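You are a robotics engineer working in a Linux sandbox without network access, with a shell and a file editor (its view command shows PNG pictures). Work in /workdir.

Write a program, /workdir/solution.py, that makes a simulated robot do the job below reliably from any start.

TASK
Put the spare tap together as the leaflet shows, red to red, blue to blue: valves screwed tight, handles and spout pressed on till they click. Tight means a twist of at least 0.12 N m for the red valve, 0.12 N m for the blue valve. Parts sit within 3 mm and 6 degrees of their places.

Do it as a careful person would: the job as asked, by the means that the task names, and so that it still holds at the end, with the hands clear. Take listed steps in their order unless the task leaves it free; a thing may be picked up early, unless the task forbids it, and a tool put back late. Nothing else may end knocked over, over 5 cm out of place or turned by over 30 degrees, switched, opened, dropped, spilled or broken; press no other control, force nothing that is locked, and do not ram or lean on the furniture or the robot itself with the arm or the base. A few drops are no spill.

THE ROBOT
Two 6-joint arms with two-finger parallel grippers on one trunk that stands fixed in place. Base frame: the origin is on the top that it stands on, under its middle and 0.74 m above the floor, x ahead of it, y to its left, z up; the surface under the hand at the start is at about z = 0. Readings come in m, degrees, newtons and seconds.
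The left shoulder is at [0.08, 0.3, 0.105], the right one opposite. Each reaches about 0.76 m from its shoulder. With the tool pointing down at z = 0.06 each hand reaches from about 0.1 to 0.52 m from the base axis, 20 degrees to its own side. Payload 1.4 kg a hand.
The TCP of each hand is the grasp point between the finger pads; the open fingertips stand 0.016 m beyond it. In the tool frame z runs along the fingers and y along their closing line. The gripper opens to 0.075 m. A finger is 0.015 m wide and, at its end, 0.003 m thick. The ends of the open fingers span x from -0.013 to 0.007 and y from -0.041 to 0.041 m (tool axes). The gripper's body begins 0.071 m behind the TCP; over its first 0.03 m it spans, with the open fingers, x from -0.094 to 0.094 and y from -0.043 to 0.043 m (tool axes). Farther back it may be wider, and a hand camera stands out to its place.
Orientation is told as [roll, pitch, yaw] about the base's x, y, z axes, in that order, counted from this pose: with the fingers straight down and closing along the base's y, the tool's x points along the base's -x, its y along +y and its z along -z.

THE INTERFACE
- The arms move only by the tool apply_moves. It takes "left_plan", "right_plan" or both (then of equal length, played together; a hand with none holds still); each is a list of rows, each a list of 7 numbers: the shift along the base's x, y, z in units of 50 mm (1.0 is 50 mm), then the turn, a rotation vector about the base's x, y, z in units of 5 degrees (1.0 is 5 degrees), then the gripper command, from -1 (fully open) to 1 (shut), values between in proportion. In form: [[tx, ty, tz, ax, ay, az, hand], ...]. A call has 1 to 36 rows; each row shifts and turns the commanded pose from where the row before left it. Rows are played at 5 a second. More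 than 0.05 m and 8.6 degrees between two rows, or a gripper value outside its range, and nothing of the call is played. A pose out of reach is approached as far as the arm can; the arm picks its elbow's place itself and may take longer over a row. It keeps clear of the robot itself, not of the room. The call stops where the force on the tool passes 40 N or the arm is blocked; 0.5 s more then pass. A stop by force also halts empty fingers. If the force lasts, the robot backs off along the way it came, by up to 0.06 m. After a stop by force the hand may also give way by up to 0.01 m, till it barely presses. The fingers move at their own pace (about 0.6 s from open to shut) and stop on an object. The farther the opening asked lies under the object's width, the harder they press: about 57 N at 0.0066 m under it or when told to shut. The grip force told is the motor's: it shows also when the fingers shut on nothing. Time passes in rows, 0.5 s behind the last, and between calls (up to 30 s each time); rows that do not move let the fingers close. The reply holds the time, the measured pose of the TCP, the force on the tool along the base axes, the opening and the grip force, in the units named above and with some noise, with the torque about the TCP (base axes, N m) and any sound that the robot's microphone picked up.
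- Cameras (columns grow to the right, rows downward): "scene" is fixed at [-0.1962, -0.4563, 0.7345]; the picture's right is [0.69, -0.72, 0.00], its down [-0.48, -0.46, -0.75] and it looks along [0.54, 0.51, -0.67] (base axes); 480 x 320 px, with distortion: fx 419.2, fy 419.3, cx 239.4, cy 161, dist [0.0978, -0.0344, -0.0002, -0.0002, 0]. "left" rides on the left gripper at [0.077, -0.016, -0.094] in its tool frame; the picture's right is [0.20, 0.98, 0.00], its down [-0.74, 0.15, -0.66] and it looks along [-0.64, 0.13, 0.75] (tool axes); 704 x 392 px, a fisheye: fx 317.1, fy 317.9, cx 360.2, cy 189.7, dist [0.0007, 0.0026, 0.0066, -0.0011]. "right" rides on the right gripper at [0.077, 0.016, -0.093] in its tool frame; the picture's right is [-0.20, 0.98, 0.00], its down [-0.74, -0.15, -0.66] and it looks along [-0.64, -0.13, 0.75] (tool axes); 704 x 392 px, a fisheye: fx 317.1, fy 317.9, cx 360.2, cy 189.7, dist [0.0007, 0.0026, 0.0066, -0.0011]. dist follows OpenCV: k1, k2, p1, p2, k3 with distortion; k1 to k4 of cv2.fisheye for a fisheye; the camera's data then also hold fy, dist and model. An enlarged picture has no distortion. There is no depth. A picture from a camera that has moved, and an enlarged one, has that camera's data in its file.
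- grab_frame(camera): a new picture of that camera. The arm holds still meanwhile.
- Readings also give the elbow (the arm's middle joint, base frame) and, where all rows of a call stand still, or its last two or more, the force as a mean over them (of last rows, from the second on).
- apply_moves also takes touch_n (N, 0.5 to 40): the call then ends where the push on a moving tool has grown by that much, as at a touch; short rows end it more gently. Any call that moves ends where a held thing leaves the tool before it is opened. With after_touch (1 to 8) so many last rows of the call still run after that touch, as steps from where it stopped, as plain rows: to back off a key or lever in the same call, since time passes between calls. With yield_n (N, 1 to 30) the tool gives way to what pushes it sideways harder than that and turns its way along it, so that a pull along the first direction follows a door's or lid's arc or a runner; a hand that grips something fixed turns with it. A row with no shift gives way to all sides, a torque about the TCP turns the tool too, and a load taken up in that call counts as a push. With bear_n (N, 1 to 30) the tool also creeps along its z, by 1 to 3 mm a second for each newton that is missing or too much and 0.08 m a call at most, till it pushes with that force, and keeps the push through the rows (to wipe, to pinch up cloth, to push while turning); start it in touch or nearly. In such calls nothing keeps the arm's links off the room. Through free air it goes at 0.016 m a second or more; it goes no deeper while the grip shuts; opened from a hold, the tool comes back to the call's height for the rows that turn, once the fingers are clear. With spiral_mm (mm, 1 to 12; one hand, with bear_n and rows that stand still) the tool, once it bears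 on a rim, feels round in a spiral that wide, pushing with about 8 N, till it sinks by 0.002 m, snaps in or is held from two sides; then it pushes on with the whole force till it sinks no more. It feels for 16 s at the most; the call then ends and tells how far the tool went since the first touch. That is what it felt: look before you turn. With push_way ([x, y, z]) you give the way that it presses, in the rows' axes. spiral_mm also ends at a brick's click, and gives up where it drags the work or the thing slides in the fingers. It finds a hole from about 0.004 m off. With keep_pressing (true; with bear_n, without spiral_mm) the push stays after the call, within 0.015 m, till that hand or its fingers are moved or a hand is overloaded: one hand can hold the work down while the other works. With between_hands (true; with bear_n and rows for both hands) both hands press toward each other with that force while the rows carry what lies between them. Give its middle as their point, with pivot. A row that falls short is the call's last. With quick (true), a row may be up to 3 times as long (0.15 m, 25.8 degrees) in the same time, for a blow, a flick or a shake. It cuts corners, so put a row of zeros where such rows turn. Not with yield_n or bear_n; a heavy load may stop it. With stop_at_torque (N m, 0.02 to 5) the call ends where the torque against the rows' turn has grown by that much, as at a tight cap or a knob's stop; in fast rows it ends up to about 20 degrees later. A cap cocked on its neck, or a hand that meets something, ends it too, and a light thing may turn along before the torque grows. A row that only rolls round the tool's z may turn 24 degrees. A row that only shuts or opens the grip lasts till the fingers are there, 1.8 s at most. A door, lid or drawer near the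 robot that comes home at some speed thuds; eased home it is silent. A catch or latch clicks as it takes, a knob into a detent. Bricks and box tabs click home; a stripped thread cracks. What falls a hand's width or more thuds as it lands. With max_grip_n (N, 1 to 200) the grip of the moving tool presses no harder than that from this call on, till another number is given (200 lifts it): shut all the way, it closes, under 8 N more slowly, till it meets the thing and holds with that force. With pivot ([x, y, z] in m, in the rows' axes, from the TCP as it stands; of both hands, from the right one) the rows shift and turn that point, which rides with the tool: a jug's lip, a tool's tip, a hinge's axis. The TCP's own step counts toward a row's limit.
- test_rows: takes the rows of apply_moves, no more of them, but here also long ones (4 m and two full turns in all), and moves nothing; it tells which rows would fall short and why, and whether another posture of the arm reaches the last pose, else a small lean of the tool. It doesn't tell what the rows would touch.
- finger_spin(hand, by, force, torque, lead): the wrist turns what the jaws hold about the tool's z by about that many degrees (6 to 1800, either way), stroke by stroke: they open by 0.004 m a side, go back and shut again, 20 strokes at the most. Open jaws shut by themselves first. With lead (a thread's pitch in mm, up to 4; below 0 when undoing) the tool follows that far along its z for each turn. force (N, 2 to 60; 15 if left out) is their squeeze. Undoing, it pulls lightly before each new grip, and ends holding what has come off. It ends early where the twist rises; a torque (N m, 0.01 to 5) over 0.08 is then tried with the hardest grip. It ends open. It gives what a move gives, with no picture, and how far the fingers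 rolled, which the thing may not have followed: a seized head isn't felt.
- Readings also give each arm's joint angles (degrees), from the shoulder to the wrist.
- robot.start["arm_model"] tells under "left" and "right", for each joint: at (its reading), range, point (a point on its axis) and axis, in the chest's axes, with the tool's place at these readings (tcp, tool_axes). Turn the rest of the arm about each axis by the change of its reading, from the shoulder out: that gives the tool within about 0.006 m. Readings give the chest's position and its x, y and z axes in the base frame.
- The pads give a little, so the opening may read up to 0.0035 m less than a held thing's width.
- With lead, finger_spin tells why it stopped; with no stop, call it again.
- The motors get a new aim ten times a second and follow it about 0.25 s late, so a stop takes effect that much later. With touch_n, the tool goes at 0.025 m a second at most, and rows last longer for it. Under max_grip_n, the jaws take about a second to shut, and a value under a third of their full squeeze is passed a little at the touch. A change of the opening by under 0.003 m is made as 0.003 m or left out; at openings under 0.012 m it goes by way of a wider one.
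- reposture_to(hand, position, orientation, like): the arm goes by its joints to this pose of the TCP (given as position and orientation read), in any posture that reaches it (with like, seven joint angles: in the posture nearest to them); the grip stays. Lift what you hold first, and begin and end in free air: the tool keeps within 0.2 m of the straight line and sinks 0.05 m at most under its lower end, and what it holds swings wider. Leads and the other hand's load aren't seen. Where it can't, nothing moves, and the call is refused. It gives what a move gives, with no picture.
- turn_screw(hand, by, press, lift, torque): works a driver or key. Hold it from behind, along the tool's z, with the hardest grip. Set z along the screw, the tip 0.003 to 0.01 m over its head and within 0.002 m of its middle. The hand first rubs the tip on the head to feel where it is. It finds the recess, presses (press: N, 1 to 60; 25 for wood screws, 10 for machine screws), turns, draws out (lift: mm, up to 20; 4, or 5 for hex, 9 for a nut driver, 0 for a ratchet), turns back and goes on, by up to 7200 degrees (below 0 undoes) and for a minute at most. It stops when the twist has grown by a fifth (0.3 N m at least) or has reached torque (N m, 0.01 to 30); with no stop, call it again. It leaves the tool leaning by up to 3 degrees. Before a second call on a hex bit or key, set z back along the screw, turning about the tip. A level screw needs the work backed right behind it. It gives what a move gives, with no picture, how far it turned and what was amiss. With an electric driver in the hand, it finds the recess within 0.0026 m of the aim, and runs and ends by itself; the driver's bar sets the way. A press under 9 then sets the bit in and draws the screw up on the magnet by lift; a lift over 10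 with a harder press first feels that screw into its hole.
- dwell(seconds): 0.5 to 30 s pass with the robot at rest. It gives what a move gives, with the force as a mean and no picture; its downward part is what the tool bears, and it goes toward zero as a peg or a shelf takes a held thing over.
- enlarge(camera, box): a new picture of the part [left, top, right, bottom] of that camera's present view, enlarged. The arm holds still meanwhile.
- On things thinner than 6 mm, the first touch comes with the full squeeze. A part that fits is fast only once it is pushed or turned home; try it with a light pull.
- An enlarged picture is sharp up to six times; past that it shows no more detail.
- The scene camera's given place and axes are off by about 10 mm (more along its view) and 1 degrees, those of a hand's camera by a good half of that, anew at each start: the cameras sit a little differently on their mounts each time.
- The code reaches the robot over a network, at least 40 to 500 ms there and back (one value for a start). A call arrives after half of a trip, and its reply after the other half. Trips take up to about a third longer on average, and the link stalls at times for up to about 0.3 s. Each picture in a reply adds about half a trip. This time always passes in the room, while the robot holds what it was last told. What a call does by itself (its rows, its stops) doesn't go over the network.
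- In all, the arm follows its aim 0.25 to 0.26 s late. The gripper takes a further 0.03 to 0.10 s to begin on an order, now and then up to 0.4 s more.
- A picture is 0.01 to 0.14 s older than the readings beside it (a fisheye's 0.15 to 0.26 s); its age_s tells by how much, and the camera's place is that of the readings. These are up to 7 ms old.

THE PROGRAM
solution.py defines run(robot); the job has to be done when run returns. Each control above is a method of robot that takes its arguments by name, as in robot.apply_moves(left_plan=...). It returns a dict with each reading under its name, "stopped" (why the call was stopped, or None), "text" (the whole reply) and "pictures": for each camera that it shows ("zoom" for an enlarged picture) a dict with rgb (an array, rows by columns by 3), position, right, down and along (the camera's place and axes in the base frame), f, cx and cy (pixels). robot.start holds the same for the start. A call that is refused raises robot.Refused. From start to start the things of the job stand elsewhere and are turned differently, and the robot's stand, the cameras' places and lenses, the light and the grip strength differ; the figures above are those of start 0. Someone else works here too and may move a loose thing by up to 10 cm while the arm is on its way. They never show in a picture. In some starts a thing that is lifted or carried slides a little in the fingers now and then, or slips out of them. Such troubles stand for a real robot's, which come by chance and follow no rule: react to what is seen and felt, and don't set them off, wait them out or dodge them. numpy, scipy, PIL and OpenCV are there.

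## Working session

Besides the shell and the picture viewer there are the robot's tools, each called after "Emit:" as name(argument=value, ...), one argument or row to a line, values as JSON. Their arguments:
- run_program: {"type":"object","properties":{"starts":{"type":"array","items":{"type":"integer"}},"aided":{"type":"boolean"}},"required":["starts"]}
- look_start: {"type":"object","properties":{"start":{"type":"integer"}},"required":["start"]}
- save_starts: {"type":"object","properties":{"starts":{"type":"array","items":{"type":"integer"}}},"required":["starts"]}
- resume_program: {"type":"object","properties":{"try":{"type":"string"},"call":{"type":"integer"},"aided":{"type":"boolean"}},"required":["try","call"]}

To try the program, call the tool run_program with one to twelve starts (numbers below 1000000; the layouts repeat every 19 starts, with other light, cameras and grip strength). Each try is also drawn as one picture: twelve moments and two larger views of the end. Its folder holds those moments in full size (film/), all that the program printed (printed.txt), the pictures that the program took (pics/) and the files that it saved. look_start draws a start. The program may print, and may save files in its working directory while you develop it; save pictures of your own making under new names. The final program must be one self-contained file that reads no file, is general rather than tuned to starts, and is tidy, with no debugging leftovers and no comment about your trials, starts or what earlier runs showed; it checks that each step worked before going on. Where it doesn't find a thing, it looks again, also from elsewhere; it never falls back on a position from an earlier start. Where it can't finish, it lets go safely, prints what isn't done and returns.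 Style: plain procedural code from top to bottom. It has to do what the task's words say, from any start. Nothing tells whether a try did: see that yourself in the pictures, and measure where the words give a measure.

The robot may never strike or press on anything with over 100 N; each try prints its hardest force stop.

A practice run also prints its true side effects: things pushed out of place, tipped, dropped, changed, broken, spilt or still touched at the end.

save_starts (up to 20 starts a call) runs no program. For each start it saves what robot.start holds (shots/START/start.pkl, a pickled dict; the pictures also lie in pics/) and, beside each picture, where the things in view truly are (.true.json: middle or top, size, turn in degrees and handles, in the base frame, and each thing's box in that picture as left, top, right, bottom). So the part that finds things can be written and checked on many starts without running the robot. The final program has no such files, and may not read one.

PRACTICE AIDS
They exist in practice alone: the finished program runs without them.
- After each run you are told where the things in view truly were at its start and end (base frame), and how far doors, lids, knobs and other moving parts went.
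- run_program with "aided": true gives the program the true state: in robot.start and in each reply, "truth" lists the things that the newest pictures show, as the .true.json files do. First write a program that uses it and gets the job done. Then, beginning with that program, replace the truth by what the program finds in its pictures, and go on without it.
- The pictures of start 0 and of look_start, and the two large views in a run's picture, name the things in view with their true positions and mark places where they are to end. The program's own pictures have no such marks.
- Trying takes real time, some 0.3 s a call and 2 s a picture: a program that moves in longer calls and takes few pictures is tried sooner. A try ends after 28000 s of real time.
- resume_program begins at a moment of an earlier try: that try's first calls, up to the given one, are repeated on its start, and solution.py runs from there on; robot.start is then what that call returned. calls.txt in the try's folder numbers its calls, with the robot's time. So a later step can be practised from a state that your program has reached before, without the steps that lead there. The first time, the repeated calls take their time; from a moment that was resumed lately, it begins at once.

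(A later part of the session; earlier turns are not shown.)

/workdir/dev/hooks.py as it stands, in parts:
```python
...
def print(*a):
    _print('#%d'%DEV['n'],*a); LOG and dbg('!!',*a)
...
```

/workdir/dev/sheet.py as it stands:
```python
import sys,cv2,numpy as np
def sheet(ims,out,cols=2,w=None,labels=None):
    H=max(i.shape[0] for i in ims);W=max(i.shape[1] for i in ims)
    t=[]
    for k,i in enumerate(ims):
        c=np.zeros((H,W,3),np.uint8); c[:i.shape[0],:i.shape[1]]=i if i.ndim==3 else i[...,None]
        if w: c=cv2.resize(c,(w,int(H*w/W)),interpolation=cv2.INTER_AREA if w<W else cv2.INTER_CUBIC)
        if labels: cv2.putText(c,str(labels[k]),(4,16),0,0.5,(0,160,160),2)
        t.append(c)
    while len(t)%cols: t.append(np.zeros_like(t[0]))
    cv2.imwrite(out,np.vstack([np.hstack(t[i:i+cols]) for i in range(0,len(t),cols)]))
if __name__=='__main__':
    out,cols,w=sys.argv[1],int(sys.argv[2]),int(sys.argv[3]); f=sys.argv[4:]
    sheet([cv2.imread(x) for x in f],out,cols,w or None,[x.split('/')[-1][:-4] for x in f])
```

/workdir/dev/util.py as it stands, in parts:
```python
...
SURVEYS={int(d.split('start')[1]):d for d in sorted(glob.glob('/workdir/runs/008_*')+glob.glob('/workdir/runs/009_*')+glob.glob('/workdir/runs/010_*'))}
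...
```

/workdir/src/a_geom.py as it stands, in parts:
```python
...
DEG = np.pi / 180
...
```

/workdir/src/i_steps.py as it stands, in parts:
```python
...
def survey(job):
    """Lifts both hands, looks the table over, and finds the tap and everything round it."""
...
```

```bash
cd /workdir && cat src/a_geom.py src/b_models.py src/b_parts.py
```

```text
from itertools import product

import cv2
import numpy as np
from scipy.optimize import least_squares
from scipy.spatial.transform import Rotation

MM = 1e-3
DEG = np.pi / 180
UP = np.array([0.0, 0.0, 1.0])
HANDS = ("left", "right")
SIDE = {"left": 1.0, "right": -1.0}
inv = np.linalg.inv
norm = np.linalg.norm


class Trouble(Exception):
    """A step did not work out."""


# ---------------------------------------------------------------- frames

def unit(v):
    v = np.asarray(v, float)
    return v / (norm(v, axis=-1, keepdims=True) + 1e-12)


def rot(v):
    return Rotation.from_rotvec(np.asarray(v, float)).as_matrix()


def rvec(R):
    return Rotation.from_matrix(R).as_rotvec()


def about(axis, angle):
    """Rotations about x, y or z (0, 1, 2) for any array of angles."""
    angle = np.asarray(angle, float)
    i, j = (axis + 1) % 3, (axis + 2) % 3
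    R = np.zeros(angle.shape + (3, 3))
    R[..., axis, axis] = 1
    R[..., i, i] = R[..., j, j] = np.cos(angle)
    R[..., j, i] = np.sin(angle)
    R[..., i, j] = -np.sin(angle)
    return R


def frame(p=(0, 0, 0), R=np.eye(3)):
    p, R = np.asarray(p, float), np.asarray(R, float)
    T = np.zeros(np.broadcast_shapes(p.shape[:-1], R.shape[:-2]) + (4, 4))
    T[..., :3, :3], T[..., :3, 3], T[..., 3, 3] = R, p, 1
    return T


def flat(x, y, yaw=0.0, z=0.0):
    return frame(np.stack(np.broadcast_arrays(x, y, z), -1), about(2, yaw))


def apply(T, X):
    X = np.asarray(X, float)
    if T.ndim == 2:
        return X @ T[:3, :3].T + T[:3, 3]
    return X @ np.swapaxes(T[..., :3, :3], -1, -2) + T[..., None, :3, 3]


def twist(x):
    return frame(x[:3], rot(x[3:]))


def untwist(T):
    return np.concatenate([T[..., :3, 3], rvec(T[..., :3, :3])], -1)


def shifted(T, d):
    return frame(T[..., :3, 3] + d, T[..., :3, :3])


def raised(T, height):
    return shifted(T, UP * height)


def yaw_of(T):
    return np.arctan2(T[..., 1, 0], T[..., 0, 0])


def wrap(angle, period=2 * np.pi):
    return (angle + period / 2) % period - period / 2


def swing(a, b):
    """The smallest rotation that takes direction a to direction b."""
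    axis = np.cross(unit(a), unit(b))
    return rot(unit(axis) * np.arctan2(norm(axis), unit(a) @ unit(b)))


def angle_between(a, b):
    return np.arccos(np.clip((unit(a) * unit(b)).sum(-1), -1, 1))


# ---------------------------------------------------------------- cameras

def camera_of(picture):
    u, _, vt = np.linalg.svd(np.array([picture["right"], picture["down"], picture["along"]], float).T)
    return {"T": frame(picture["position"], u @ vt), "rgb": np.asarray(picture["rgb"]),
            "f": np.array([picture["f"], picture.get("fy", picture["f"])]),
            "c": np.array([picture["cx"], picture["cy"]]),
            "fisheye": picture.get("model") == "fisheye",
            "dist": np.array(picture.get("dist", [0] * 4), float)}


def stretch(cam, t):
    k, s = cam["dist"], t * t
    if cam["fisheye"]:
        return 1 + s * (k[0] + s * (k[1] + s * (k[2] + s * k[3])))
    s = np.minimum(s, 1.5)
    return 1 + s * (k[0] + s * k[1])


def project(cam, X):
    Y = (X - cam["T"][:3, 3]) @ cam["T"][:3, :3]
    r = np.hypot(Y[..., 0], Y[..., 1]) + 1e-12
    t = np.arctan2(r, Y[..., 2]) if cam["fisheye"] else r / np.maximum(Y[..., 2], 1e-4)
    return Y[..., :2] * (t * stretch(cam, t) / r)[..., None] * cam["f"] + cam["c"]


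def rays(cam, uv):
    m = (np.asarray(uv, float) - cam["c"]) / cam["f"]
    d = t = norm(m, axis=-1) + 1e-12
    for _ in range(6):
        t = d / stretch(cam, t)
    t = t if cam["fisheye"] else np.arctan(t)
    return np.concatenate([m * (np.sin(t) / d)[..., None], np.cos(t)[..., None]], -1) @ cam["T"][:3, :3].T


def on_level(cam, uv, z):
    eye, r = cam["T"][:3, 3], rays(cam, uv)
    return eye + r * ((z - eye[2]) / np.minimum(r[..., 2], -1e-3))[..., None]


# ---------------------------------------------------------------- shapes (drawn in mm)

def lathe(at, profile, rings=None, R=np.eye(3)):
    """A turned solid from (radius, height) pairs; rings are the circles that show as edges."""
    return {"kind": "lathe", "T": frame(np.array(at) * MM, R), "profile": np.array(profile, float) * MM,
            "rings": np.array(profile if rings is None else rings, float).reshape(-1, 2) * MM}


def box(at, half, R=np.eye(3)):
    return {"kind": "box", "T": frame(np.array(at) * MM, R), "half": np.array(half, float) * MM}


def hexagon(apothem, bottom, top):
    return {"kind": "hexagon", "T": frame([0, 0, (bottom + top) / 2 * MM]), "apothem": apothem * MM, "half": (top - bottom) / 2 * MM}


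def wire(points):
    return {"kind": "wire", "T": np.eye(4), "points": np.array(points, float) * MM}


def bow(at, radius, tube):
    """The upper half of a ring that stands in the x-z plane."""
    return {"kind": "bow", "T": frame(np.array(at) * MM), "radius": radius * MM, "tube": tube * MM}


def placed(model, T):
    return [{**solid, "T": T @ solid["T"]} for solid in model]


def inside(model, X, skin=0.3 * MM):
    hit = np.zeros(X.shape[:-1], bool)
    for solid in model:
        Y = (X - solid["T"][:3, 3]) @ solid["T"][:3, :3]
        x, y, z = np.moveaxis(Y, -1, 0)
        if solid["kind"] == "box":
            hit |= (np.abs(Y) < solid["half"] - skin).all(-1)
        elif solid["kind"] == "lathe":
            r, h = solid["profile"].T
            hit |= (z > h[0] + skin) & (z < h[-1] - skin) & (np.hypot(x, y) < np.interp(z, h, r) - skin)
        elif solid["kind"] == "hexagon":
            hit |= (np.abs(z) < solid["half"] - skin) & (np.maximum(np.abs(y), 0.866 * np.abs(x) + np.abs(y) / 2) < solid["apothem"] - skin)
        elif solid["kind"] == "bow":
            hit |= (z > 0) & (np.hypot(np.hypot(x, z) - solid["radius"], y) < solid["tube"] - skin)
    return hit


def outline(model, eye, step):
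    """Points and directions of all creases and silhouettes as seen from eye, hidden ones too."""
    points, ways = [], []

    def add(T, X, D):
        points.append(apply(T, X))
        ways.append(np.broadcast_to(D, X.shape) @ T[:3, :3].T)

    def line(T, a, b):
        n = max(1, round(norm(b - a) / step))
        add(T, a + (b - a) * (np.arange(n)[:, None] + 0.5) / n, unit(b - a))

    for solid in model:
        T = solid["T"]
        e = (eye - T[:3, 3]) @ T[:3, :3]
        if solid["kind"] == "box":
            for k in range(3):
                for corner in ((1, 1, 1), (1, 1, -1), (1, -1, 1), (1, -1, -1)):
                    a = np.roll(corner, k) * solid["half"]
                    line(T, a, a * np.roll((-1, 1, 1), k))
        elif solid["kind"] == "hexagon":
            corners = about(2, np.arange(7) * 60 * DEG) @ [solid["apothem"] / 0.866, 0, solid["half"]]
            for a, b in zip(corners[:-1], corners[1:]):
                line(T, a, b)
                line(T, a, a * [1, 1, -1])
        elif solid["kind"] == "wire":
            for a, b in zip(solid["points"][:-1], solid["points"][1:]):
                line(T, a, b)
        elif solid["kind"] == "bow":
            a = np.linspace(0, np.pi, max(8, int(np.pi * solid["radius"] / step)))
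            middle = np.c_[np.cos(a), 0 * a, np.sin(a)] * solid["radius"]
            along = np.c_[-np.sin(a), 0 * a, np.cos(a)]
            across = np.cross(along, e - middle)
            toward = np.cross(unit(across), along)
            lean = np.minimum(solid["tube"] / norm(across, axis=1, keepdims=True), 1)
            for s in (-1, 1):
                add(T, middle + solid["tube"] * (s * unit(across) * np.sqrt(1 - lean ** 2) + toward * lean), along)
        else:
            for r, z in solid["rings"]:
                a = np.linspace(0, 2 * np.pi, max(8, int(2 * np.pi * r / step)), endpoint=False)
                add(T, np.c_[r * np.cos(a), r * np.sin(a), 0 * a + z], np.c_[-np.sin(a), np.cos(a), 0 * a])
            for (r0, z0), (r1, z1) in zip(solid["profile"][:-1], solid["profile"][1:]):
                c = (r0 + (r1 - r0) / max(z1 - z0, 1e-6) * (e[2] - z0)) / (np.hypot(e[0], e[1]) + 1e-9)
                if z1 - z0 > 2 * MM and abs(c) < 1:
                    for a in np.arctan2(e[1], e[0]) + np.array([-1, 1]) * np.arccos(c):
                        line(T, about(2, a) @ [r0, 0, z0], about(2, a) @ [r1, 0, z1])
    return np.vstack(points), np.vstack(ways)


SIGHT_STEPS = np.r_[0.8, 1.5, np.arange(2.5, 20, 1.5), np.arange(20, 60, 3), np.arange(60, 170, 7)] * MM


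def in_sight(model, X, eye, steps=SIGHT_STEPS):
    return ~inside(model, X[:, None] + unit(eye - X)[:, None] * steps[:, None]).any(1)


def finger_edges(hand, gap):
    """The edges of the two fingers that stand out in the hand's own camera."""
    edges = []
    for s in (-1, 1):
        points = [(7.8, 20.8, -48.7), (7.4, 6.25, -12.8), (6, 2.1, 16), (6, 0, 16)]
        if gap > 0.01 and gap / 2 + s * SIDE[hand] * 0.016 > 0.012:
            points += [(-5.8, 0, 17), (-24.8, 0.3, -5), (-46.6, 1.8, -30)]
        edges.append(wire([(x, s * (y + gap / MM / 2), z) for x, y, z in points]))
    return edges


TAP_BOARD = np.array([45, 135, 22.5]) * MM
TAP = ([box((0, 0, 11.75), (45, 135, 10.75)),
        lathe((0, 0, 0), [(16, 31), (16, 81)], [(16, 81), (7.55, 81)]),
        lathe((0, 0, 46.1), [(9.8, -78), (9.8, 78)], [], about(0, 90 * DEG))]
       + [lathe((x, y, 22.5), [(4.4, 0), (4.4, 1.8)], [(4.4, 1.8)]) for x in (-32, 32) for y in (-122.2, 122.2)]
       + [lathe((0, y, 0), [(27, 22.5), (27, 25.7), (23.9, 30.3), (20, 30.31), (20, 75)],
                [(27, 25.7), (23.9, 30.3), (20, 75), (10.1, 75), (20.2, 60.7), (20.2, 69.5)]) for y in (-78, 78)])
VALVE = [lathe((0, 0, 0), [(7.7, 0), (9.25, 1.5), (9.25, 5.1)], [(7.7, 0), (9.25, 1.5)]),
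         lathe((0, 0, 0), [(9.5, 5.1), (9.5, 16.1)], [(9.5, 5.1)]),
         lathe((0, 0, 0), [(13.45, 16.1), (13.45, 19.2)]),
         hexagon(11, 19.2, 34.6),
         lathe((0, 0, 0), [(9, 34.6), (9, 37.3)], [(9, 35.4), (9, 37.1)]),
         lathe((0, 0, 0), [(3.8, 37.3), (3.8, 61.2), (3, 62)], [(3.8, 61.2)])]
SHROUD = [lathe((0, 0, 0), [(19.85, 0), (19.55, 11.5), (18.55, 19), (16.5, 25.3), (5.55, 27.4)], [(19.85, 0), (16.5, 25.3), (5.55, 27.4)])]
HANDLE = ([lathe((0, 0, 0), [(12, 0), (12, 23.7), (10.95, 24.8)], [(12, 0), (12, 15.35), (12, 23.7), (10.95, 24.8)]),
           lathe((0, 0, 0), [(9.5, 24.8), (9.5, 25.9), (8.5, 26.8)], [(9.5, 24.8), (8.5, 26.8)])]
          + [lathe((0, 0, 17.4), [(4.7, 10), (4.4, 18), (5.9, 22), (5.9, 25.3), (3, 28.5)], [], about(2, turn * DEG) @ about(1, 90 * DEG))
             for turn in (0, 90, 180, 270)])
SPOUT = [lathe((0, 0, 0), [(7, -23), (7, 0)], [(7, -23)]),
         lathe((0, 0, 0), [(14.1, 0), (14.1, 6), (11.5, 8.5)], [(14.1, 0), (14.1, 6)]),
         lathe((0, 0, 0), [(8.85, 8.5), (8.85, 82.8)], []),
         bow((50, 0, 82.8), 50, 8.85),
         lathe((100, 0, 0), [(10.35, 67), (10.35, 83.8)])]
HOLDER = [box((0, 0, 13.5), (100, 40, 13.5))] + [lathe((x, 0, 26.9), [(9, 0), (9, 0.1)], [(9, 0.1)]) for x in (5, 70)]
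FILTER_BLOCK = [box((0, 0, 12.5), (75, 35, 12.5))]
LEAFLET = [wire([(0, -209, 4), (0, 209, 4), (150, 209, 263), (150, -209, 263), (0, -209, 4)])]
```

```bash
cd /workdir && cat src/c_vision.py src/e_calib.py
```

```text
# ---------------------------------------------------------------- fitting shapes to pictures

def prepare(cam, cast=None):
    """Adds log brightness and colour, the colours counted from the table's grey unless their cast is given."""
    L = np.log(cv2.GaussianBlur(cam["rgb"].astype(np.float32), (0, 0), 0.7) + 12)
    red, yellow = L[..., 0] - L[..., 1], L[..., 1] - L[..., 2]
    v, u = np.mgrid[:L.shape[0], :L.shape[1]]
    cam["blind"] = np.hypot(u - cam["c"][0], v - cam["c"][1]) > (1.09 * cam["f"][0] if cam["fisheye"] else 1e4)
    cam["hidden"] = cam["blind"]
    if cast is None:
        X = on_level(cam, np.dstack([u, v])[::6, ::6], 0)
        table = (np.abs(X[..., 0] - 0.22) < 0.26) & (np.abs(X[..., 1]) < 0.65) & (v[::6, ::6] < 0.6 * len(v))
        grey = (np.abs(red) < 0.3) & (np.abs(yellow) < 0.25) & ~cam["blind"]
        pick = grey[::6, ::6] & (table | (table.sum() < 300))
        cast = [np.median(channel[::6, ::6][pick]) if pick.any() else 0 for channel in (red, yellow)]
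    cam.update(cast=cast, red=red - cast[0], yellow=yellow - cast[1], light=L.mean(2))
    cam["features"] = np.dstack([cam["light"], 1.4 * cam["red"], 1.6 * cam["yellow"]])
    return cam


def sample(image, uv):
    uv = np.asarray(uv, np.float32)
    pts = uv.reshape(-1, 2)
    pts = np.pad(pts, ((0, -len(pts) % 512 + 512), (0, 0))).reshape(-1, 512, 2)
    out = cv2.remap(np.asarray(image, np.float32), pts, None, cv2.INTER_LINEAR, borderMode=cv2.BORDER_REPLICATE)
    return out.reshape(-1, *image.shape[2:])[:uv.size // 2].reshape(uv.shape[:-1] + image.shape[2:])


def shows(cam, uv):
    h, w = cam["hidden"].shape
    u, v = np.clip(uv[..., 0], 0, w - 1).round().astype(int), np.clip(uv[..., 1], 0, h - 1).round().astype(int)
    return (u > 2) & (u < w - 3) & (v > 2) & (v < h - 3) & ~cam["hidden"][v, u]


def hull_mask(cam, X, grow=0):
    """The pixels that the convex hull of some points covers."""
    mask = np.zeros(cam["hidden"].shape, np.uint8)
    X = X[unit(X - cam["T"][:3, 3]) @ cam["T"][:3, 2] > 0.1]
    if len(X) > 2:
        hull = cv2.convexHull(np.clip(project(cam, X), -9000, 9000).round().astype(np.int32))
        cv2.fillConvexPoly(mask, hull, 1)
        if grow:
            cv2.polylines(mask, [hull], True, 1, 2 * int(grow) + 1)
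    return mask > 0


def model_mask(cam, model, T, grow=2):
    mask = np.zeros(cam["hidden"].shape, bool)
    eye = apply(inv(T), cam["T"][:3, 3])
    for solid in model:
        X = apply(T, outline([solid], eye, 0.004)[0]) if solid["kind"] != "lathe" or len(solid["rings"]) else None
        if solid["kind"] == "lathe":
            X = apply(T, outline([{**solid, "rings": solid["profile"]}], eye, 0.003)[0])
        if solid["kind"] == "bow":
            X = X.reshape(2, -1, 3)
            for k in range(0, X.shape[1] - 1, 4):
                mask |= hull_mask(cam, X[:, k:k + 6].reshape(-1, 3), grow)
        else:
            mask |= hull_mask(cam, X, grow)
    return mask


def hand_mask(cam, tool, gap):
    tip = [(6.5, 0, 16.5), (6.5, 2.5, 16.5), (-6, 0, 17.3), (-6, 2.5, 17), (7.6, 6.5, -13), (7.6, 0, -13), (-32, 0.5, -13)]
    root = [(7.6, 6.5, -13), (7.6, 0, -13), (-32, 0.5, -13), (8, 21.5, -49), (7, 25.5, -56), (7, 25.5, -69),
            (7, 1, -69), (-75, 2, -60), (-75, 25, -69)]
    mask = np.zeros(cam["hidden"].shape, bool)
    for s in (-1, 1):
        for points in (tip, root):
            mask |= hull_mask(cam, apply(tool, (np.array(points) * MM + [0, gap / 2, 0]) * [1, s, 1]), 3)
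    for y in np.arange(-66, 66, 12):
        corners = [(x, y + d, z) for x in (8, -30) for d in (0, 12) for z in (-59, -85)]
        mask |= hull_mask(cam, apply(tool, np.array(corners) * MM), 3)
    return mask


def edges_in(cam, model, T, pixels=4):
    eye = apply(inv(T), cam["T"][:3, 3])
    X, D = outline(model, eye, pixels * norm(eye) / cam["f"][0])
    ok = shows(cam, project(cam, apply(T, X)))
    ok[ok] = in_sight(model, X[ok], eye)
    ok[ok] = in_sight(cam.get("screen", ()), apply(T, X[ok]), cam["T"][:3, 3], SIGHT_STEPS[2:])
    return X[ok], D[ok]


def with_normals(cam, T, X, D):
    uv = project(cam, apply(T, X))
    t = unit(project(cam, apply(T, X + D * 1e-4)) - uv)
    return uv, np.stack([-t[..., 1], t[..., 0]], -1)


def nearest_edges(cam, uv, n, sigma):
    """For each point, the offset along its normal to the likeliest edge, and a weight from 0 to 1."""
    reach = np.ceil(2.5 * sigma) + 2
    s = np.arange(-reach, reach + 0.01, 0.5)
    line = uv[:, None] + n[:, None] * s[:, None]
    profile = sum(sample(cam["features"], line + k * n[:, None, ::-1] * [1, -1]) for k in (-1.2, 0, 1.2)) / 3
    G = norm(profile[:, 2:] - profile[:, :-2], axis=-1) * shows(cam, line[:, 1:-1])
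    a, b, c = G[:, :-2], G[:, 1:-1], G[:, 2:]
    w = (b >= a) * (b > c) * (a > 0) * (c > 0) * b ** 2 / (b ** 2 + 0.06 ** 2) * np.exp(-0.5 * (s[2:-2] / sigma) ** 2)
    best = np.arange(len(w)), w.argmax(1)
    fine = 0.25 * (a - c) / np.minimum(a - 2 * b + c, -1e-9)
    return s[2:-2][best[1]] + np.clip(fine[best], -0.5, 0.5), w[best]


def fit(cams, model, T, spread, sigmas=(5, 3.5, 2.5, 1.5, 1.1), prior=None):
    """Moves a shape till its edges lie on those in the pictures.

    spread is how far it may shift along and turn about its own axes from the prior pose.
    Gives the pose, the share of its edges that were found, and the information matrix of the pose."""
    prior, stiff = T if prior is None else prior, 1 / np.array(spread, float) ** 2
    for sigma in sigmas:
        seen = [(cam, *edges_in(cam, model, T)) for cam in cams]
        for _ in range(3):
            H, g, weights = np.zeros((6, 6)), np.zeros(6), [np.zeros(3)]
            for cam, X, D in seen:
                if len(X) < 3:
                    continue
                uv, n = with_normals(cam, T, X, D)
                d, w = nearest_edges(cam, uv, n, sigma)
                J = ((project(cam, apply(T @ NUDGES, X)) - uv) * n).sum(-1) / 1e-5
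                H += J * w @ J.T / sigma ** 2
                g += J * w @ d / sigma ** 2
                weights.append(w)
            T = T @ twist(np.linalg.solve(H + np.diag(stiff), g - stiff * untwist(inv(prior) @ T)))
    return T, np.concatenate(weights).mean(), H


NUDGES = np.array([twist(x) for x in np.eye(6) * 1e-5])


def edge_field(cam, blur):
    """Edge directions as doubled angles, their lengths near 1 on a clear edge."""
    if ("field", blur) not in cam:
        F = cv2.GaussianBlur(cam["features"], (0, 0), blur)
        gx, gy = cv2.Sobel(F, -1, 1, 0) / 8, cv2.Sobel(F, -1, 0, 1) / 8
        xx, xy, yy = (gx * gx).sum(2), (gx * gy).sum(2), (gy * gy).sum(2)
        cam["field", blur] = np.dstack([xx - yy, 2 * xy]) / (xx + yy + (0.05 / (0.5 + blur)) ** 2)[..., None]
    return cam["field", blur]


def edge_scores(cam, uv, n, blur):
    field = sample(edge_field(cam, blur), uv)
    return (field[..., 0] * (n[..., 0] ** 2 - n[..., 1] ** 2) + field[..., 1] * 2 * n[..., 0] * n[..., 1]) * shows(cam, uv)


def slide(cam, model, T, reach):
    """How well a shape's edges agree at best, and its pose then, turned about the camera by up to reach pixels."""
    X, D = edges_in(cam, model, T, 4)
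    if len(X) < 8:
        return 0.0, T
    uv, n = with_normals(cam, T, X, D)
    steps = np.arange(-reach, reach + 1, 2.0)
    shifts = np.stack(np.meshgrid(steps, steps), -1).reshape(-1, 2)
    score = edge_scores(cam, uv + shifts[:, None], n, 1.5).mean(1) - 0.05 * (shifts ** 2).sum(1) / reach ** 2
    R = swing(*rays(cam, uv.mean(0) + np.array([[0, 0], shifts[score.argmax()]])))
    return score.max() * len(X) / (len(X) + 6), frame(cam["T"][:3, 3] - R @ cam["T"][:3, 3], R) @ T


# ---------------------------------------------------------------- finding things

GRID = np.array([-0.06, -0.86]), np.array([0.70, 0.90])


def from_above(cam, image, z, cell):
    """An image spread over the level z, zero where the camera doesn't see it, and the cells' places."""
    x, y = np.meshgrid(*(np.arange(a, b, cell) for a, b in zip(*GRID)), indexing="ij")
    X = np.dstack([x, y, 0 * x + z])
    uv = project(cam, X)
    return sample(image, uv) * (shows(cam, uv) & (unit(X - cam["T"][:3, 3])[..., 2] < -0.4)), X


def is_wood(cam):
    return (cam["yellow"] > 0.2) & (cam["yellow"] < 0.65) & (cam["red"] > 0.1) & (cam["red"] < 0.6)


def boards(cam, half, z, count):
    """The likeliest poses of a wooden board of that size whose top is at z."""
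    cell = 0.005
    wood, X = from_above(cam, is_wood(cam) * 2.0 - 1, z, cell)
    offsets = np.stack(np.meshgrid(*[np.arange(-33, 34) * cell] * 2, indexing="ij"), -1)
    yaws, scores = np.arange(-90, 90, 5) * DEG, []
    for yaw in yaws:
        out = (np.abs(offsets @ about(2, yaw)[:2, :2]) - half).max(-1)
        kernel = ((out < 0) - 0.6 * ((out > 0.004) & (out < 0.02))) / (out < 0).sum()
        scores.append(cv2.filter2D(wood + 0.4 * np.abs(wood), -1, kernel, borderType=cv2.BORDER_CONSTANT))
    scores, found = np.array(scores), []
    for _ in range(count):
        k, i, j = np.unravel_index(scores.argmax(), scores.shape)
        if scores[k, i, j] > 0.3:
            found.append(flat(*X[i, j, :2], yaws[k]))
        scores[:, norm(X - X[i, j], axis=-1) < 0.05] = 0
    return found


ANY_POSE = [0.03] * 3 + [6 * DEG] * 3


def fit_anyhow(cam, model, T, reach=24):
    T, _, _ = fit([cam], model, slide(cam, model, T, reach)[1], [0.02] * 3 + [4 * DEG] * 3, (7, 5, 3.5))
    return fit([cam], model, T, ANY_POSE, (3.5, 2.5, 1.5, 1.1))


# ---------------------------------------------------------------- where the hands truly are

# An arm's errors: joint zeros (6), sag per N m (4), play in the joints (1), seat of the hand (6).
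USUAL_ERRORS = np.r_[[0] * 6, 0.11, 0.22, 0.3, 0.0, 0.1, [0] * 6] * DEG
ERROR_SPREAD = np.r_[np.array([1, 1, 1.5, 2, 1.5, 1.5, 0.04, 0.12, 0.3, 0.5, 0.12]) * DEG, [1.2 * MM] * 3, [0.4 * DEG] * 3]
SIGHTING_NOISE = np.diag(np.r_[[0.8 * MM] * 3, [0.15 * DEG] * 3] ** 2)


def weight_torques(hand, q):
    """Roughly what the arm's own weight puts on its shoulder, elbow, wrist pitch and wrist sway."""
    shoulder, elbow, wrist, T = chain(hand, q)
    sway = T[..., :3, 3] - T[..., :3, :3] @ WRIST_TO_TCP
    grip = T[..., :3, 3] + T[..., :3, :3] @ [-0.03, 0, -0.11]
    masses = [((shoulder + elbow) / 2, 1.2), ((elbow + wrist) / 2, 1.0), ((wrist + sway) / 2, 0.45), (grip, 1.0)]
    plane = about(2, q[..., 0]) @ about(1, q[..., 1:4].sum(-1) - np.pi)
    joints = [(shoulder, plane[..., 1]), (elbow, plane[..., 1]), (wrist, plane[..., 1]), (sway, plane[..., 0])]
    return np.stack([sum((np.cross(at - point, -9.8 * mass * UP) * axis).sum(-1) for at, mass in masses[k:])
                     for k, (point, axis) in enumerate(joints)], -1)


def deflection(hand, errors, q, slack):
    sag = np.zeros(q.shape)
    sag[..., 1:5] = errors[6:10] * weight_torques(hand, q)
    return errors[:6] + sag - errors[10] * slack


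def true_tool(hand, errors, q, slack):
    return forward(hand, q + deflection(hand, errors, q, slack)) @ twist(errors[11:])


def motor_posture(arm, T):
    """What the motors have to read for the hand to be truly at T, play left aside."""
    q = inverse(arm["hand"], T @ inv(twist(arm["errors"][11:])))
    guess = q - deflection(arm["hand"], arm["errors"], q, 0)
    return q - deflection(arm["hand"], arm["errors"], guess, 0)


def camera_mount(hand, cams):
    """The camera's true seat on the hand, from the open fingers in pictures whose poses are in the tool frame."""
    model = finger_edges(hand, OPEN)
    X, D = edges_in(cams[0], model, np.eye(4), 7)
    n = with_normals(cams[0], np.eye(4), X, D)[1]
    steps = np.arange(-24, 24.1, 1.2) * MM
    shifts = np.stack(np.meshgrid(steps, steps, steps), -1).reshape(-1, 3)
    shifts = shifts[norm(shifts, axis=1) < 0.03]
    uv = project(cams[0], X + shifts[:, None])
    score = np.mean([edge_scores(cam, uv, n, 1.5).mean(1) for cam in cams], 0) - 100 * (shifts ** 2).sum(1)
    T = frame(shifts[score.argmax()])
    T = fit(cams, model, T, [0.01] * 3 + [0.4 * DEG] * 3, (3, 2, 1.5, 1.1), prior=np.eye(4))[0]
    return inv(T) @ cams[0]["T"]


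def note_sighting(job, cam, T, H):
    arm = job["arms"][cam["hand"]]
    weight = np.linalg.cholesky(inv(inv(0.3 * H + np.eye(6)) + SIGHTING_NOISE)).T
    arm["sightings"].append((cam["q"], cam["slack"], inv(T) @ cam["tool"], weight))


def calibrate(job):
    """Finds the tap's place and both arms' errors that explain all sightings of the tap."""
    arms, n = list(job["arms"].values()), len(USUAL_ERRORS)
    seen = [[np.array(column) for column in zip(*arm["sightings"])] for arm in arms]

    def misfits(x):
        out = [x[3:]]
        for arm, sightings, scaled in zip(arms, seen, x[3:].reshape(2, n)):
            if sightings:
                q, slack, tool_from_tap, weight = sightings
                tool = true_tool(arm["hand"], USUAL_ERRORS + scaled * ERROR_SPREAD, q, slack)
                misfit = weight @ untwist(tool_from_tap @ inv(tool) @ flat(*x[:3]))[..., None]
                out.append((misfit / (1 + (misfit ** 2).sum(1, keepdims=True) / 20) ** 0.4).ravel())
        return np.concatenate(out)

    x = np.r_[job["tap"][:2, 3], yaw_of(job["tap"]), np.ravel([(a["errors"] - USUAL_ERRORS) / ERROR_SPREAD for a in arms])]
    x = least_squares(misfits, x, x_scale=np.r_[0.01, 0.01, 0.02, np.ones(2 * n)], max_nfev=25, ftol=1e-4).x
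    change, job["tap"] = flat(*x[:3]) @ inv(job["tap"]), flat(*x[:3])
    for poses in (job["parts"], job["things"]):
        poses.update({name: change @ T for name, T in poses.items()})
    for arm, scaled in zip(arms, x[3:].reshape(2, n)):
        arm["errors"] = USUAL_ERRORS + scaled * ERROR_SPREAD


def aim_camera(job, cam):
    """Sets a picture's pose by the best present knowledge of its arm."""
    arm = job["arms"][cam["hand"]]
    cam["tool"] = true_tool(cam["hand"], arm["errors"], cam["q"], cam["slack"])
    cam["T"] = cam["tool"] @ arm["mount"]
    cam["hidden"] = cam["blind"] | hand_mask(cam, cam["tool"], cam["gap"])
    return cam


def stands_level(T, within=0.04):
    return abs(T[2, 3]) < within and angle_between(T[:3, 2], UP) < within * 4


def in_view(cam, model, T):
    """The share of a shape's edges that lie in the picture."""
    X = outline(model, apply(inv(T), cam["T"][:3, 3]), 0.004)[0]
    return shows(cam, project(cam, apply(T, X))).mean()


def red_to_the_left(cam, T):
    """The tap's pose, turned so that the post with the red band is on its y axis."""
    band = 0.0202 * about(2, np.arange(0, 360, 10) * DEG)[..., 0] + [0, 0, 0.065]
    redness = [sample(tint(cam, "red") - tint(cam, "blue"), project(cam, apply(T, band + [0, y, 0]))).sum() for y in (0.078, -0.078)]
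    return T if redness[0] >= redness[1] else T @ flat(0, 0, np.pi)


def find_tap(job, cams):
    """Finds the tap in the pictures and calibrates the arms by it."""
    tried = []
    for cam in cams:
        for T in boards(cam, TAP_BOARD[:2], TAP_BOARD[2], 3):
            if in_view(cam, TAP, T) > 0.6:
                T, quality, _ = fit_anyhow(cam, TAP, T)
                if stands_level(T):
                    tried.append((quality, red_to_the_left(cam, T)))
    if not tried or max(quality for quality, _ in tried) < 0.5:
        raise Trouble("the tap isn't in sight")
    quality, T = max(tried, key=lambda found: found[0])
    job["tap"] = flat(*T[:2, 3], yaw_of(T))
    for reach, share in ((50, 0.9), (24, 0.8)):
        for arm in job["arms"].values():
            arm["sightings"] = []
        for cam in cams:
            if in_view(cam, TAP, job["tap"]) > 0.4:
                T, found, H = fit_anyhow(cam, TAP, job["tap"], reach)
                if found > share * min(quality, 0.65):
                    note_sighting(job, cam, T, H)
        calibrate(job)
        for cam in cams:
            aim_camera(job, cam)
```

```bash
cd /workdir && ls runs | tail -12; cat runs/024_start2/printed.txt | cut -c1-220; grep -n "#46[0-9]\|#47[0-9]" runs/024_start2/log.txt | cut -c1-300; ls runs/024_start2/pics | sed -n 1,400p | awk -F_ '$1>=455 && $1<=480' | grep png | tr '\n' ' '; sed -n 455,472p runs/024_start2/calls.txt | cut -c1-160
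```

```text
021_start7
022_start0
023_start1
023_start4
023_start5
023_start7
024_start0
024_start1
024_start2
024_start4
024_start5
024_start6
#38 red valve: the left arm was stopped on its way: stopped in row 5 (left hand): the held thing left the tool; the commanded pose is now the measured one
#169 blue valve: the blue valve isn't in the hand as it should be
#322 blue shroud: the left arm was stopped on its way: stopped in row 7 (left hand): the held thing left the tool; the commanded pose is now the measured one
#426 blue handle: the blue handle isn't where it was
#450 blue handle: the left arm was stopped on its way: stopped in row 11 (left hand): the held thing left the tool; the commanded pose is now the measured one
#614 DONE ['red valve', 'blue valve', 'red shroud', 'blue shroud', 'red handle', 'blue handle', 'spout']
303:   #469 left {} F [0.3, -0.1, -1.4] gap 0.0751 | stops so far: 1, the hardest at 45 N stopped in row 6 (right hand): the force on the tool passed its limit at 45 N (the readings are from after the stop)
304:   #472 left {} F [0.0, -0.4, 0.7] gap 0.0751 | stops so far: 1, the hardest at 45 N
305:   #475 left {} F [-0.3, 0.0, 1.2] gap 0.0751 | stops so far: 1, the hardest at 45 N
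306:   #478 left {} F [0.0, 0.4, 0.9] gap 0.0751 | stops so far: 1, the hardest at 45 N
455_left.png 456_right.png 458_left.png 459_right.png 461_left.png 462_right.png 464_left.png 465_right.png 467_left.png 468_right.png 470_left.png 471_zoom.png 474_left.png 476_left.png 479_left.png 480_zoom.png 455 863.4 s grab_frame
456 863.7 s grab_frame
457 870.0 s apply_moves
458 870.2 s grab_frame
459 870.6 s grab_frame
460 872.4 s apply_moves
461 872.6 s grab_frame
462 872.9 s grab_frame
463 875.2 s apply_moves
464 875.4 s grab_frame
465 875.7 s grab_frame
466 878.0 s apply_moves
467 878.1 s grab_frame
468 878.5 s grab_frame
469 880.5 s apply_moves
470 880.7 s grab_frame
471 881.1 s grab_frame
472 883.1 s apply_moves
```

```bash
cd /workdir && cat dev/env.py dev/util.py dev/t18.py; nproc; free -g
```

```text
import glob
for f in sorted(glob.glob('/workdir/src/*.py'))+['/workdir/dev/util.py']: exec(compile(open(f).read(),f,'exec'))
import pickle,glob,sys,time,json
sys.path.insert(0,'/workdir/dev')
from sheet import sheet
np.set_printoptions(precision=2,suppress=True,linewidth=200)
def show(*a): pass
dbg=print
SC=np.array([1e3]*3+[1/DEG]*3)
def draw(cam,items,scale=1,gain=1,mask=False):
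    im=cam['rgb'][:,:,::-1].astype(float)*gain
    if mask: im[cam['hidden']]=im[cam['hidden']]*.6+[60,0,0]
    im=cv2.resize(np.clip(im,0,255).astype(np.uint8),None,fx=scale,fy=scale,interpolation=cv2.INTER_CUBIC)
    for model,T in items:
        X,D=edges_in(cam,model,T,3)
        for u in (project(cam,apply(T,X))+.5)*scale-.5: cv2.circle(im,(int(round(u[0])),int(round(u[1]))),0 if scale<3 else 1,(0,255,0),-1)
    return im
def read_tool(r,h): return frame(r[h+'_position'],Rotation.from_euler('xyz',r[h+'_orientation'],degrees=True).as_matrix()@DOWN)
def views(path):
    out=[]; hist={h:[] for h in HANDS}
    for n,k,r in pickle.load(open(path+'/log.pkl','rb')):
        if 'left_position' in r:
            R=r
            for h in HANDS: hist[h].append(inverse(h,read_tool(r,h)))
        if n in('grab_frame','enlarge') and k['camera']!='scene':
            h=k['camera']; c=prepare(camera_of(list(r['pictures'].values())[0])); c.update(hand=h,tool=read_tool(R,h),gap=R[h+'_finger_gap'],hist=list(hist[h]),truth=r.get('truth')); out.append(c)
    return out
def refine(data,fn,G,spread,sigmas=(3,2,1.5,1,1,1),px=3):
    G=dict(G); G0=dict(G); keys=list(spread); groups=[]
    for d in data:
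        if not any(d['g'] is g for g in groups): groups.append(d['g'])
    N=len(keys)+6*len(groups)
    for sigma in sigmas:
      for it in range(2):
        H=np.zeros((N,N)); b=np.zeros(N); q=[]
        for d in data:
            c=d['c']; T=d['g']['T']; o=len(keys)+6*[g is d['g'] for g in groups].index(True)
            eye=apply(inv(T),c['T'][:3,3]); step=px*d.get('k',1)*norm(eye)/c['f'][0]; m=fn(G)
            X,D=outline(m,eye,step); ok=shows(c,project(c,apply(T,X)))&in_sight(m,X,eye)
            uv,n=with_normals(c,T,X[ok],D[ok]); e,w=nearest_edges(c,uv,n,sigma*d.get('k',1)); q.append(w.mean())
            J=np.zeros((len(uv),N))
            for i,k in enumerate(keys):
                X2,_=outline(fn({**G,k:G[k]+1e-4}),eye,step)
                if len(X2)==len(X): J[:,i]=((project(c,apply(T,X2[ok]))-uv)*n).sum(1)/1e-4
            J[:,o:o+6]=(((project(c,apply(T@NUDGES,X[ok]))-uv)*n).sum(-1)/1e-5).T
            w=w*d.get('w',1)/(sigma*d.get('k',1))**2; H+=J.T@(J*w[:,None]); b+=J.T@(w*e)
        P=1/np.r_[[spread[k] for k in keys],np.concatenate([g['spread'] for g in groups])]**2
        x0=np.r_[[G[k]-G0[k] for k in keys],np.concatenate([untwist(inv(g['T0'])@g['T']) for g in groups])]
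        x=np.linalg.solve(H+np.diag(P),b-P*x0)
        for i,k in enumerate(keys): G[k]+=x[i]
        for j,g in enumerate(groups): g['T']=g['T']@twist(x[len(keys)+6*j:][:6])
    sd=np.sqrt(np.diag(np.linalg.inv(H+np.diag(P))))
    print('quality',np.round(np.mean(q),2),'dict('+', '.join(f'{k}={G[k]:.2f}' for k in G)+')'); print('unsure',{k:round(float(sd[i]),2) for i,k in enumerate(keys) if sd[i]>.25})
    return G
SURVEYS={int(d.split('start')[1]):d for d in sorted(glob.glob('/workdir/runs/008_*')+glob.glob('/workdir/runs/009_*')+glob.glob('/workdir/runs/010_*'))}
def truths(path):
    out=[]
    for n,k,r in pickle.load(open(path+'/log.pkl','rb')):
        for t in r.get('truth') or []:
            if not any(o['name']==t['name'] and norm(np.subtract(o['centre'],t['centre']))<.01 for o in out): out.append(t)
    return out
def offline(path,n=8):
    L=pickle.load(open(path+'/log.pkl','rb')); st=L[0][2]
    job={'arms':{h:dict(hand=h,errors=USUAL_ERRORS.copy(),sightings=[],mount=inv(read_tool(st,h))@camera_of(st['pictures'][h])['T']) for h in HANDS}}
    cams=views(path)[:n]
    for c in cams:
        c['q']=c['hist'][-1]; c['slack']=np.clip((c['hist'][-1]-c['hist'][-2])/(.3*DEG),-1,1)
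    for h in HANDS:
        a=job['arms'][h]; a['mount']=camera_mount(h,[{**c,'T':a['mount']} for c in cams if c['hand']==h])
    for c in cams: aim_camera(job,c)
    return job,cams
def survey(s):
    job,cams,tr=pickle.load(open(f'/workdir/v/survey{s}.pkl','rb'))
    for c in cams: aim_camera(job,prepare(c))
    return job,cams,tr
def crop(im,uv,r,size):
    M=np.array([[size/2/r,0,size/2-uv[0]*size/2/r],[0,size/2/r,size/2-uv[1]*size/2/r]])
    return cv2.warpAffine(im,M,(size,size),flags=cv2.INTER_CUBIC)
def fits_of(run):
    job,fits=pickle.load(open(f'/workdir/runs/{run}/dev.pkl','rb'))
    for f in fits:
        c=f['cam']; prepare(c,c['cast']); c['hidden']=c['blind']|hand_mask(c,c['tool'],c['gap']); f['run']=run
    return job,fits
exec(open('dev/env.py').read())
def true_job(s):
    job,cams,tr=pickle.load(open(f'/workdir/v/survey{s}.pkl','rb')); job['parts']={}; job['things']={}
    d={t['name']:t for t in tr}; P=lambda t,o=0:flat(*t['centre'][:2],(t['yaw']+o)*DEG)
    for a in job['arms'].values(): a['errors'][0]=0; a['q']=np.array([-58,-38,103,82,24,111])*DEG*([1]*6 if a['hand']=='right' else [-1,1,1,1,-1,-1])
    return job
def seen_job(s):
    import os
    f=f'v/seen{s}.pkl'
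    if os.path.exists(f): return pickle.load(open(f,'rb'))
    job,cams,tr=survey(s); job['things']=th={}; job['parts']=p={}
    th['leaflet']=find_leaflet(cams)
    for c in cams: mark_taken(job,c)
    T=find_board(job,cams,HOLDER)
    if T is not None: th['holder']=T; p['spout']=find_spout(cams,T)[0]
    T=find_board(job,cams,FILTER_BLOCK); th['kit']=flat(*T[:2,3],wrap(yaw_of(T),np.pi))
    for k in('valve','handle','shroud'):
        for i,f_ in enumerate(agreed(job,cams,k)[:2]): p[(f_['colour'] or COLOURS[i])+' '+k]=f_['T']
    for a in job['arms'].values(): a['q']=np.array([-58,-38,103,82,24,111])*DEG*([1]*6 if a['hand']=='right' else [-1,1,1,1,-1,-1])
    pickle.dump(job,open(f,'wb')); return job
if __name__=='__main__':
  for s in map(int,sys.argv[1:]) if sys.argv[1:] else sorted(SURVEYS):
    job=seen_job(s); o=[]; t0=time.time()
    for n in [c+' '+k for k in('valve','shroud','handle') for c in COLOURS]+['spout']:
        if n not in job['parts']: o.append('missing'); continue
        txt=''
        for it in range(3):
            try: p=plan_transfer(job,n)
            except Trouble: txt+='FAIL'; break
            G=p['tool']; txt+='%s%+.0f%s:%.1f'%(p['hand'][0].upper(),np.arccos(-G[2,2])/DEG*np.sign(G[2,0]),'w%.0f/%.0f'%(p['width']*1e3,p['opening']*1e3) if 'valve' in n else 'z%.0f'%(G[2,3]*1e3) if n=='spout' else '',p['score'])+('' if p['to_seat'] else '>')
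            job['parts'][n]=p['end']
            if p['to_seat']: break
        job['parts'][n]=seat(job['tap'],n); o.append(txt)
    print(s,' | '.join(o),'%.0fs'%(time.time()-t0),flush=True)
2
               total        used        free      shared  buff/cache   available
Mem:               3           0           3           0           0           3
Swap:              0           0           0
```

```bash
cd /workdir && ls runs/024_start2/pics | grep png | awk -F_ '$1>=452 && $1<=480' | tr '\n' ' '; ls runs/024_start2 | grep -v "^d[0-9]" | tr '\n' ' '; python3 dev/sheet.py v/a.jpg 3 600 runs/024_start2/pics/46[5678]_*.png runs/024_start2/pics/47[0134]_*.png
```

```text
455_left.png 456_right.png 458_left.png 459_right.png 461_left.png 462_right.png 464_left.png 465_right.png 467_left.png 468_right.png 470_left.png 471_zoom.png 474_left.png 476_left.png 479_left.png 480_zoom.png calls.txt dev.pkl film film.png log.txt pics printed.txt solution.py state_blue_handle.pkl state_blue_shroud.pkl state_blue_valve.pkl state_lined_blue_handle.pkl state_lined_blue_shroud.pkl state_lined_blue_valve.pkl state_lined_red_handle.pkl state_lined_red_shroud.pkl state_lined_red_valve.pkl state_lined_spout.pkl state_on_blue_handle.pkl state_on_blue_shroud.pkl state_on_blue_valve.pkl state_on_red_handle.pkl state_on_red_shroud.pkl state_on_red_valve.pkl state_on_spout.pkl state_red_handle.pkl state_red_shroud.pkl state_red_valve.pkl state_spout.pkl 
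```

View /workdir/v/a.jpg

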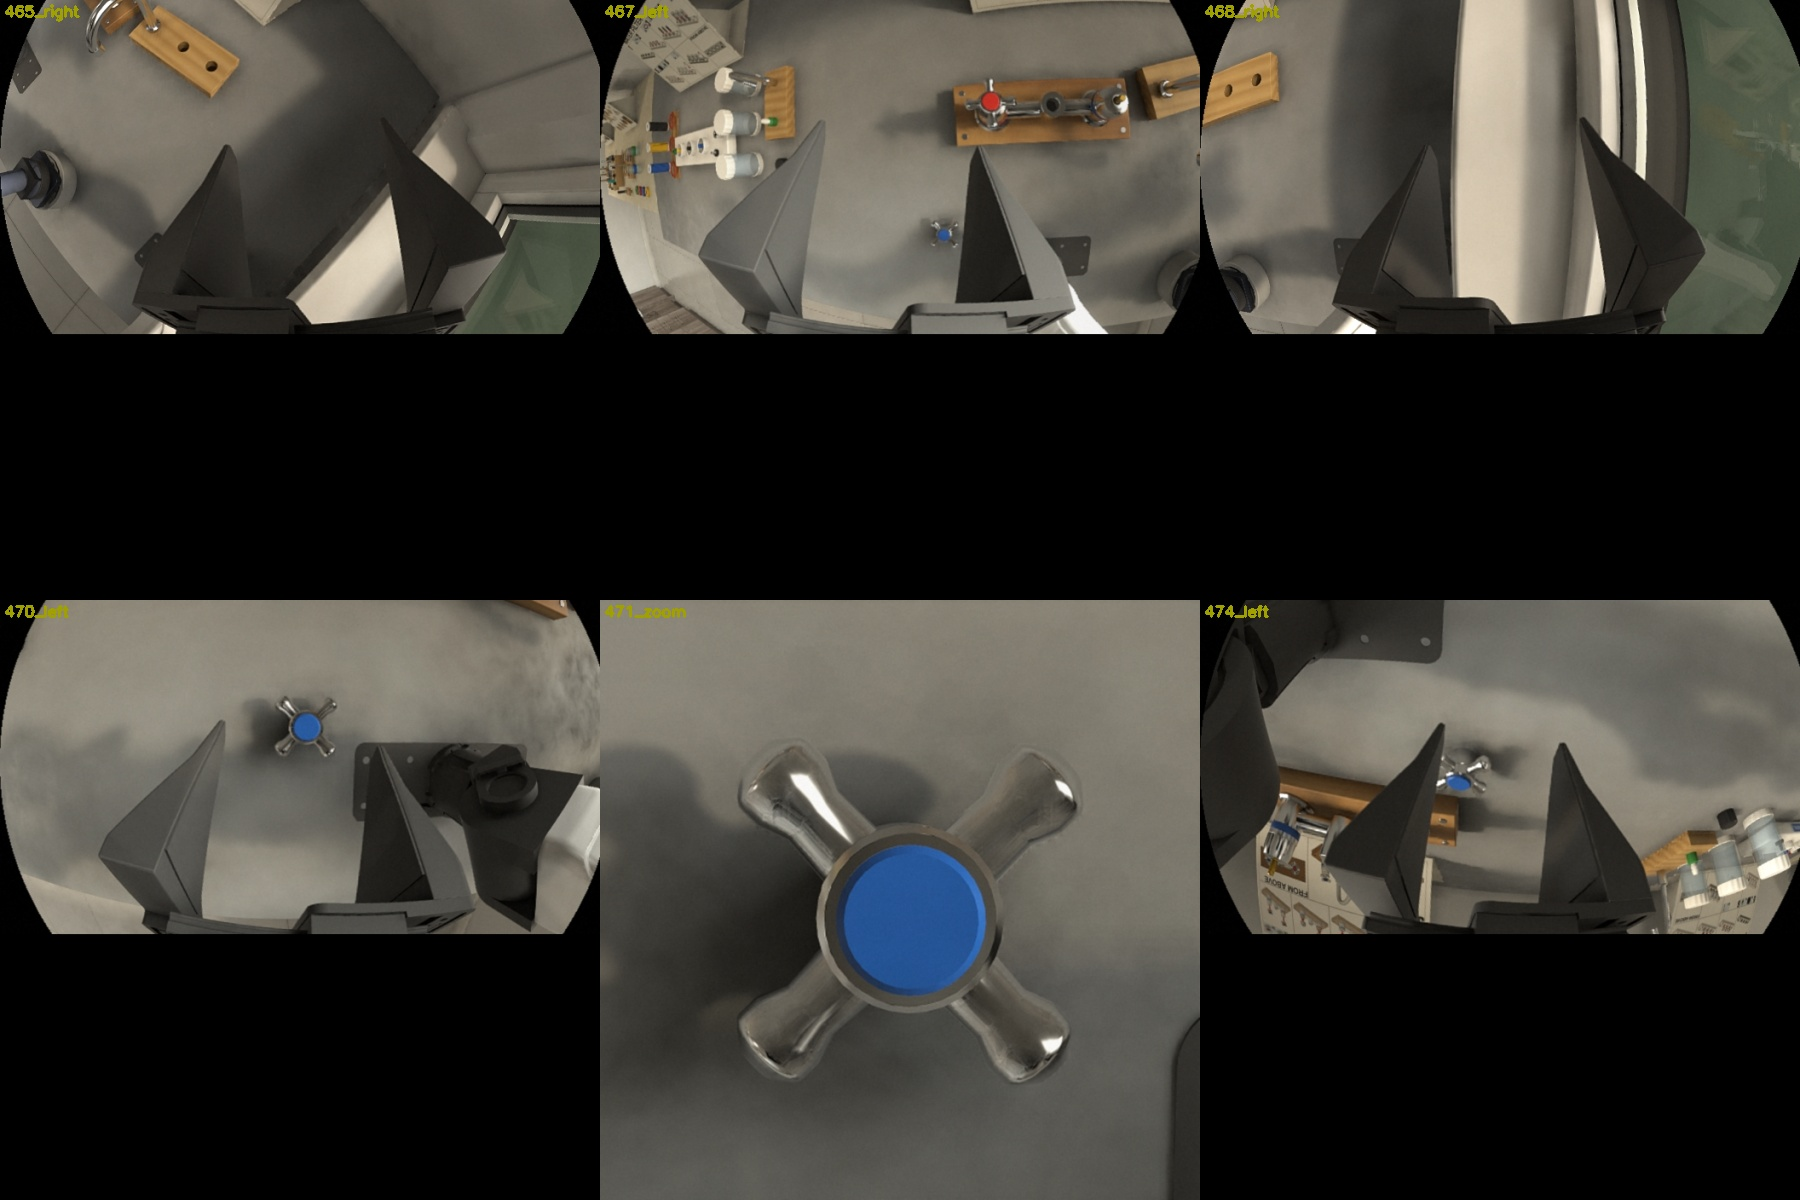

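```bash
cd /workdir && cat > dev/t31.py <<'E'
exec(open('dev/env.py').read())
import os
fs=[]
for s in sorted(SURVEYS):
    job,cams,tr=survey(s)
    r=[c for c in cams if c['hand']=='right']
    c=min(r,key=lambda c:c['q'][0])
    f=f'v/w{s:02d}.jpg'; cv2.imwrite(f,c['rgb'][:,:,::-1]); fs.append(f)
    print(s,(c['q']/DEG).round(),c['T'][:3,3].round(3))
ims=[cv2.putText(cv2.resize(cv2.imread(f),(440,245)),f[3:5],(5,20),0,.7,(0,255,255),2) for f in fs]+[np.zeros((245,440,3),np.uint8)]
cv2.imwrite('v/a.jpg',np.vstack([np.hstack(ims[i:i+4]) for i in range(0,20,4)]))
E
python3 dev/t31.py | head -3
```

```text
0 [-59. -38. 103.  82.  25. 110.] [ 0.25 -0.37  0.43]
1 [-59. -38. 103.  83.  25. 110.] [ 0.24 -0.35  0.41]
2 [-59. -38. 103.  83.  25. 110.] [ 0.25 -0.36  0.42]
```

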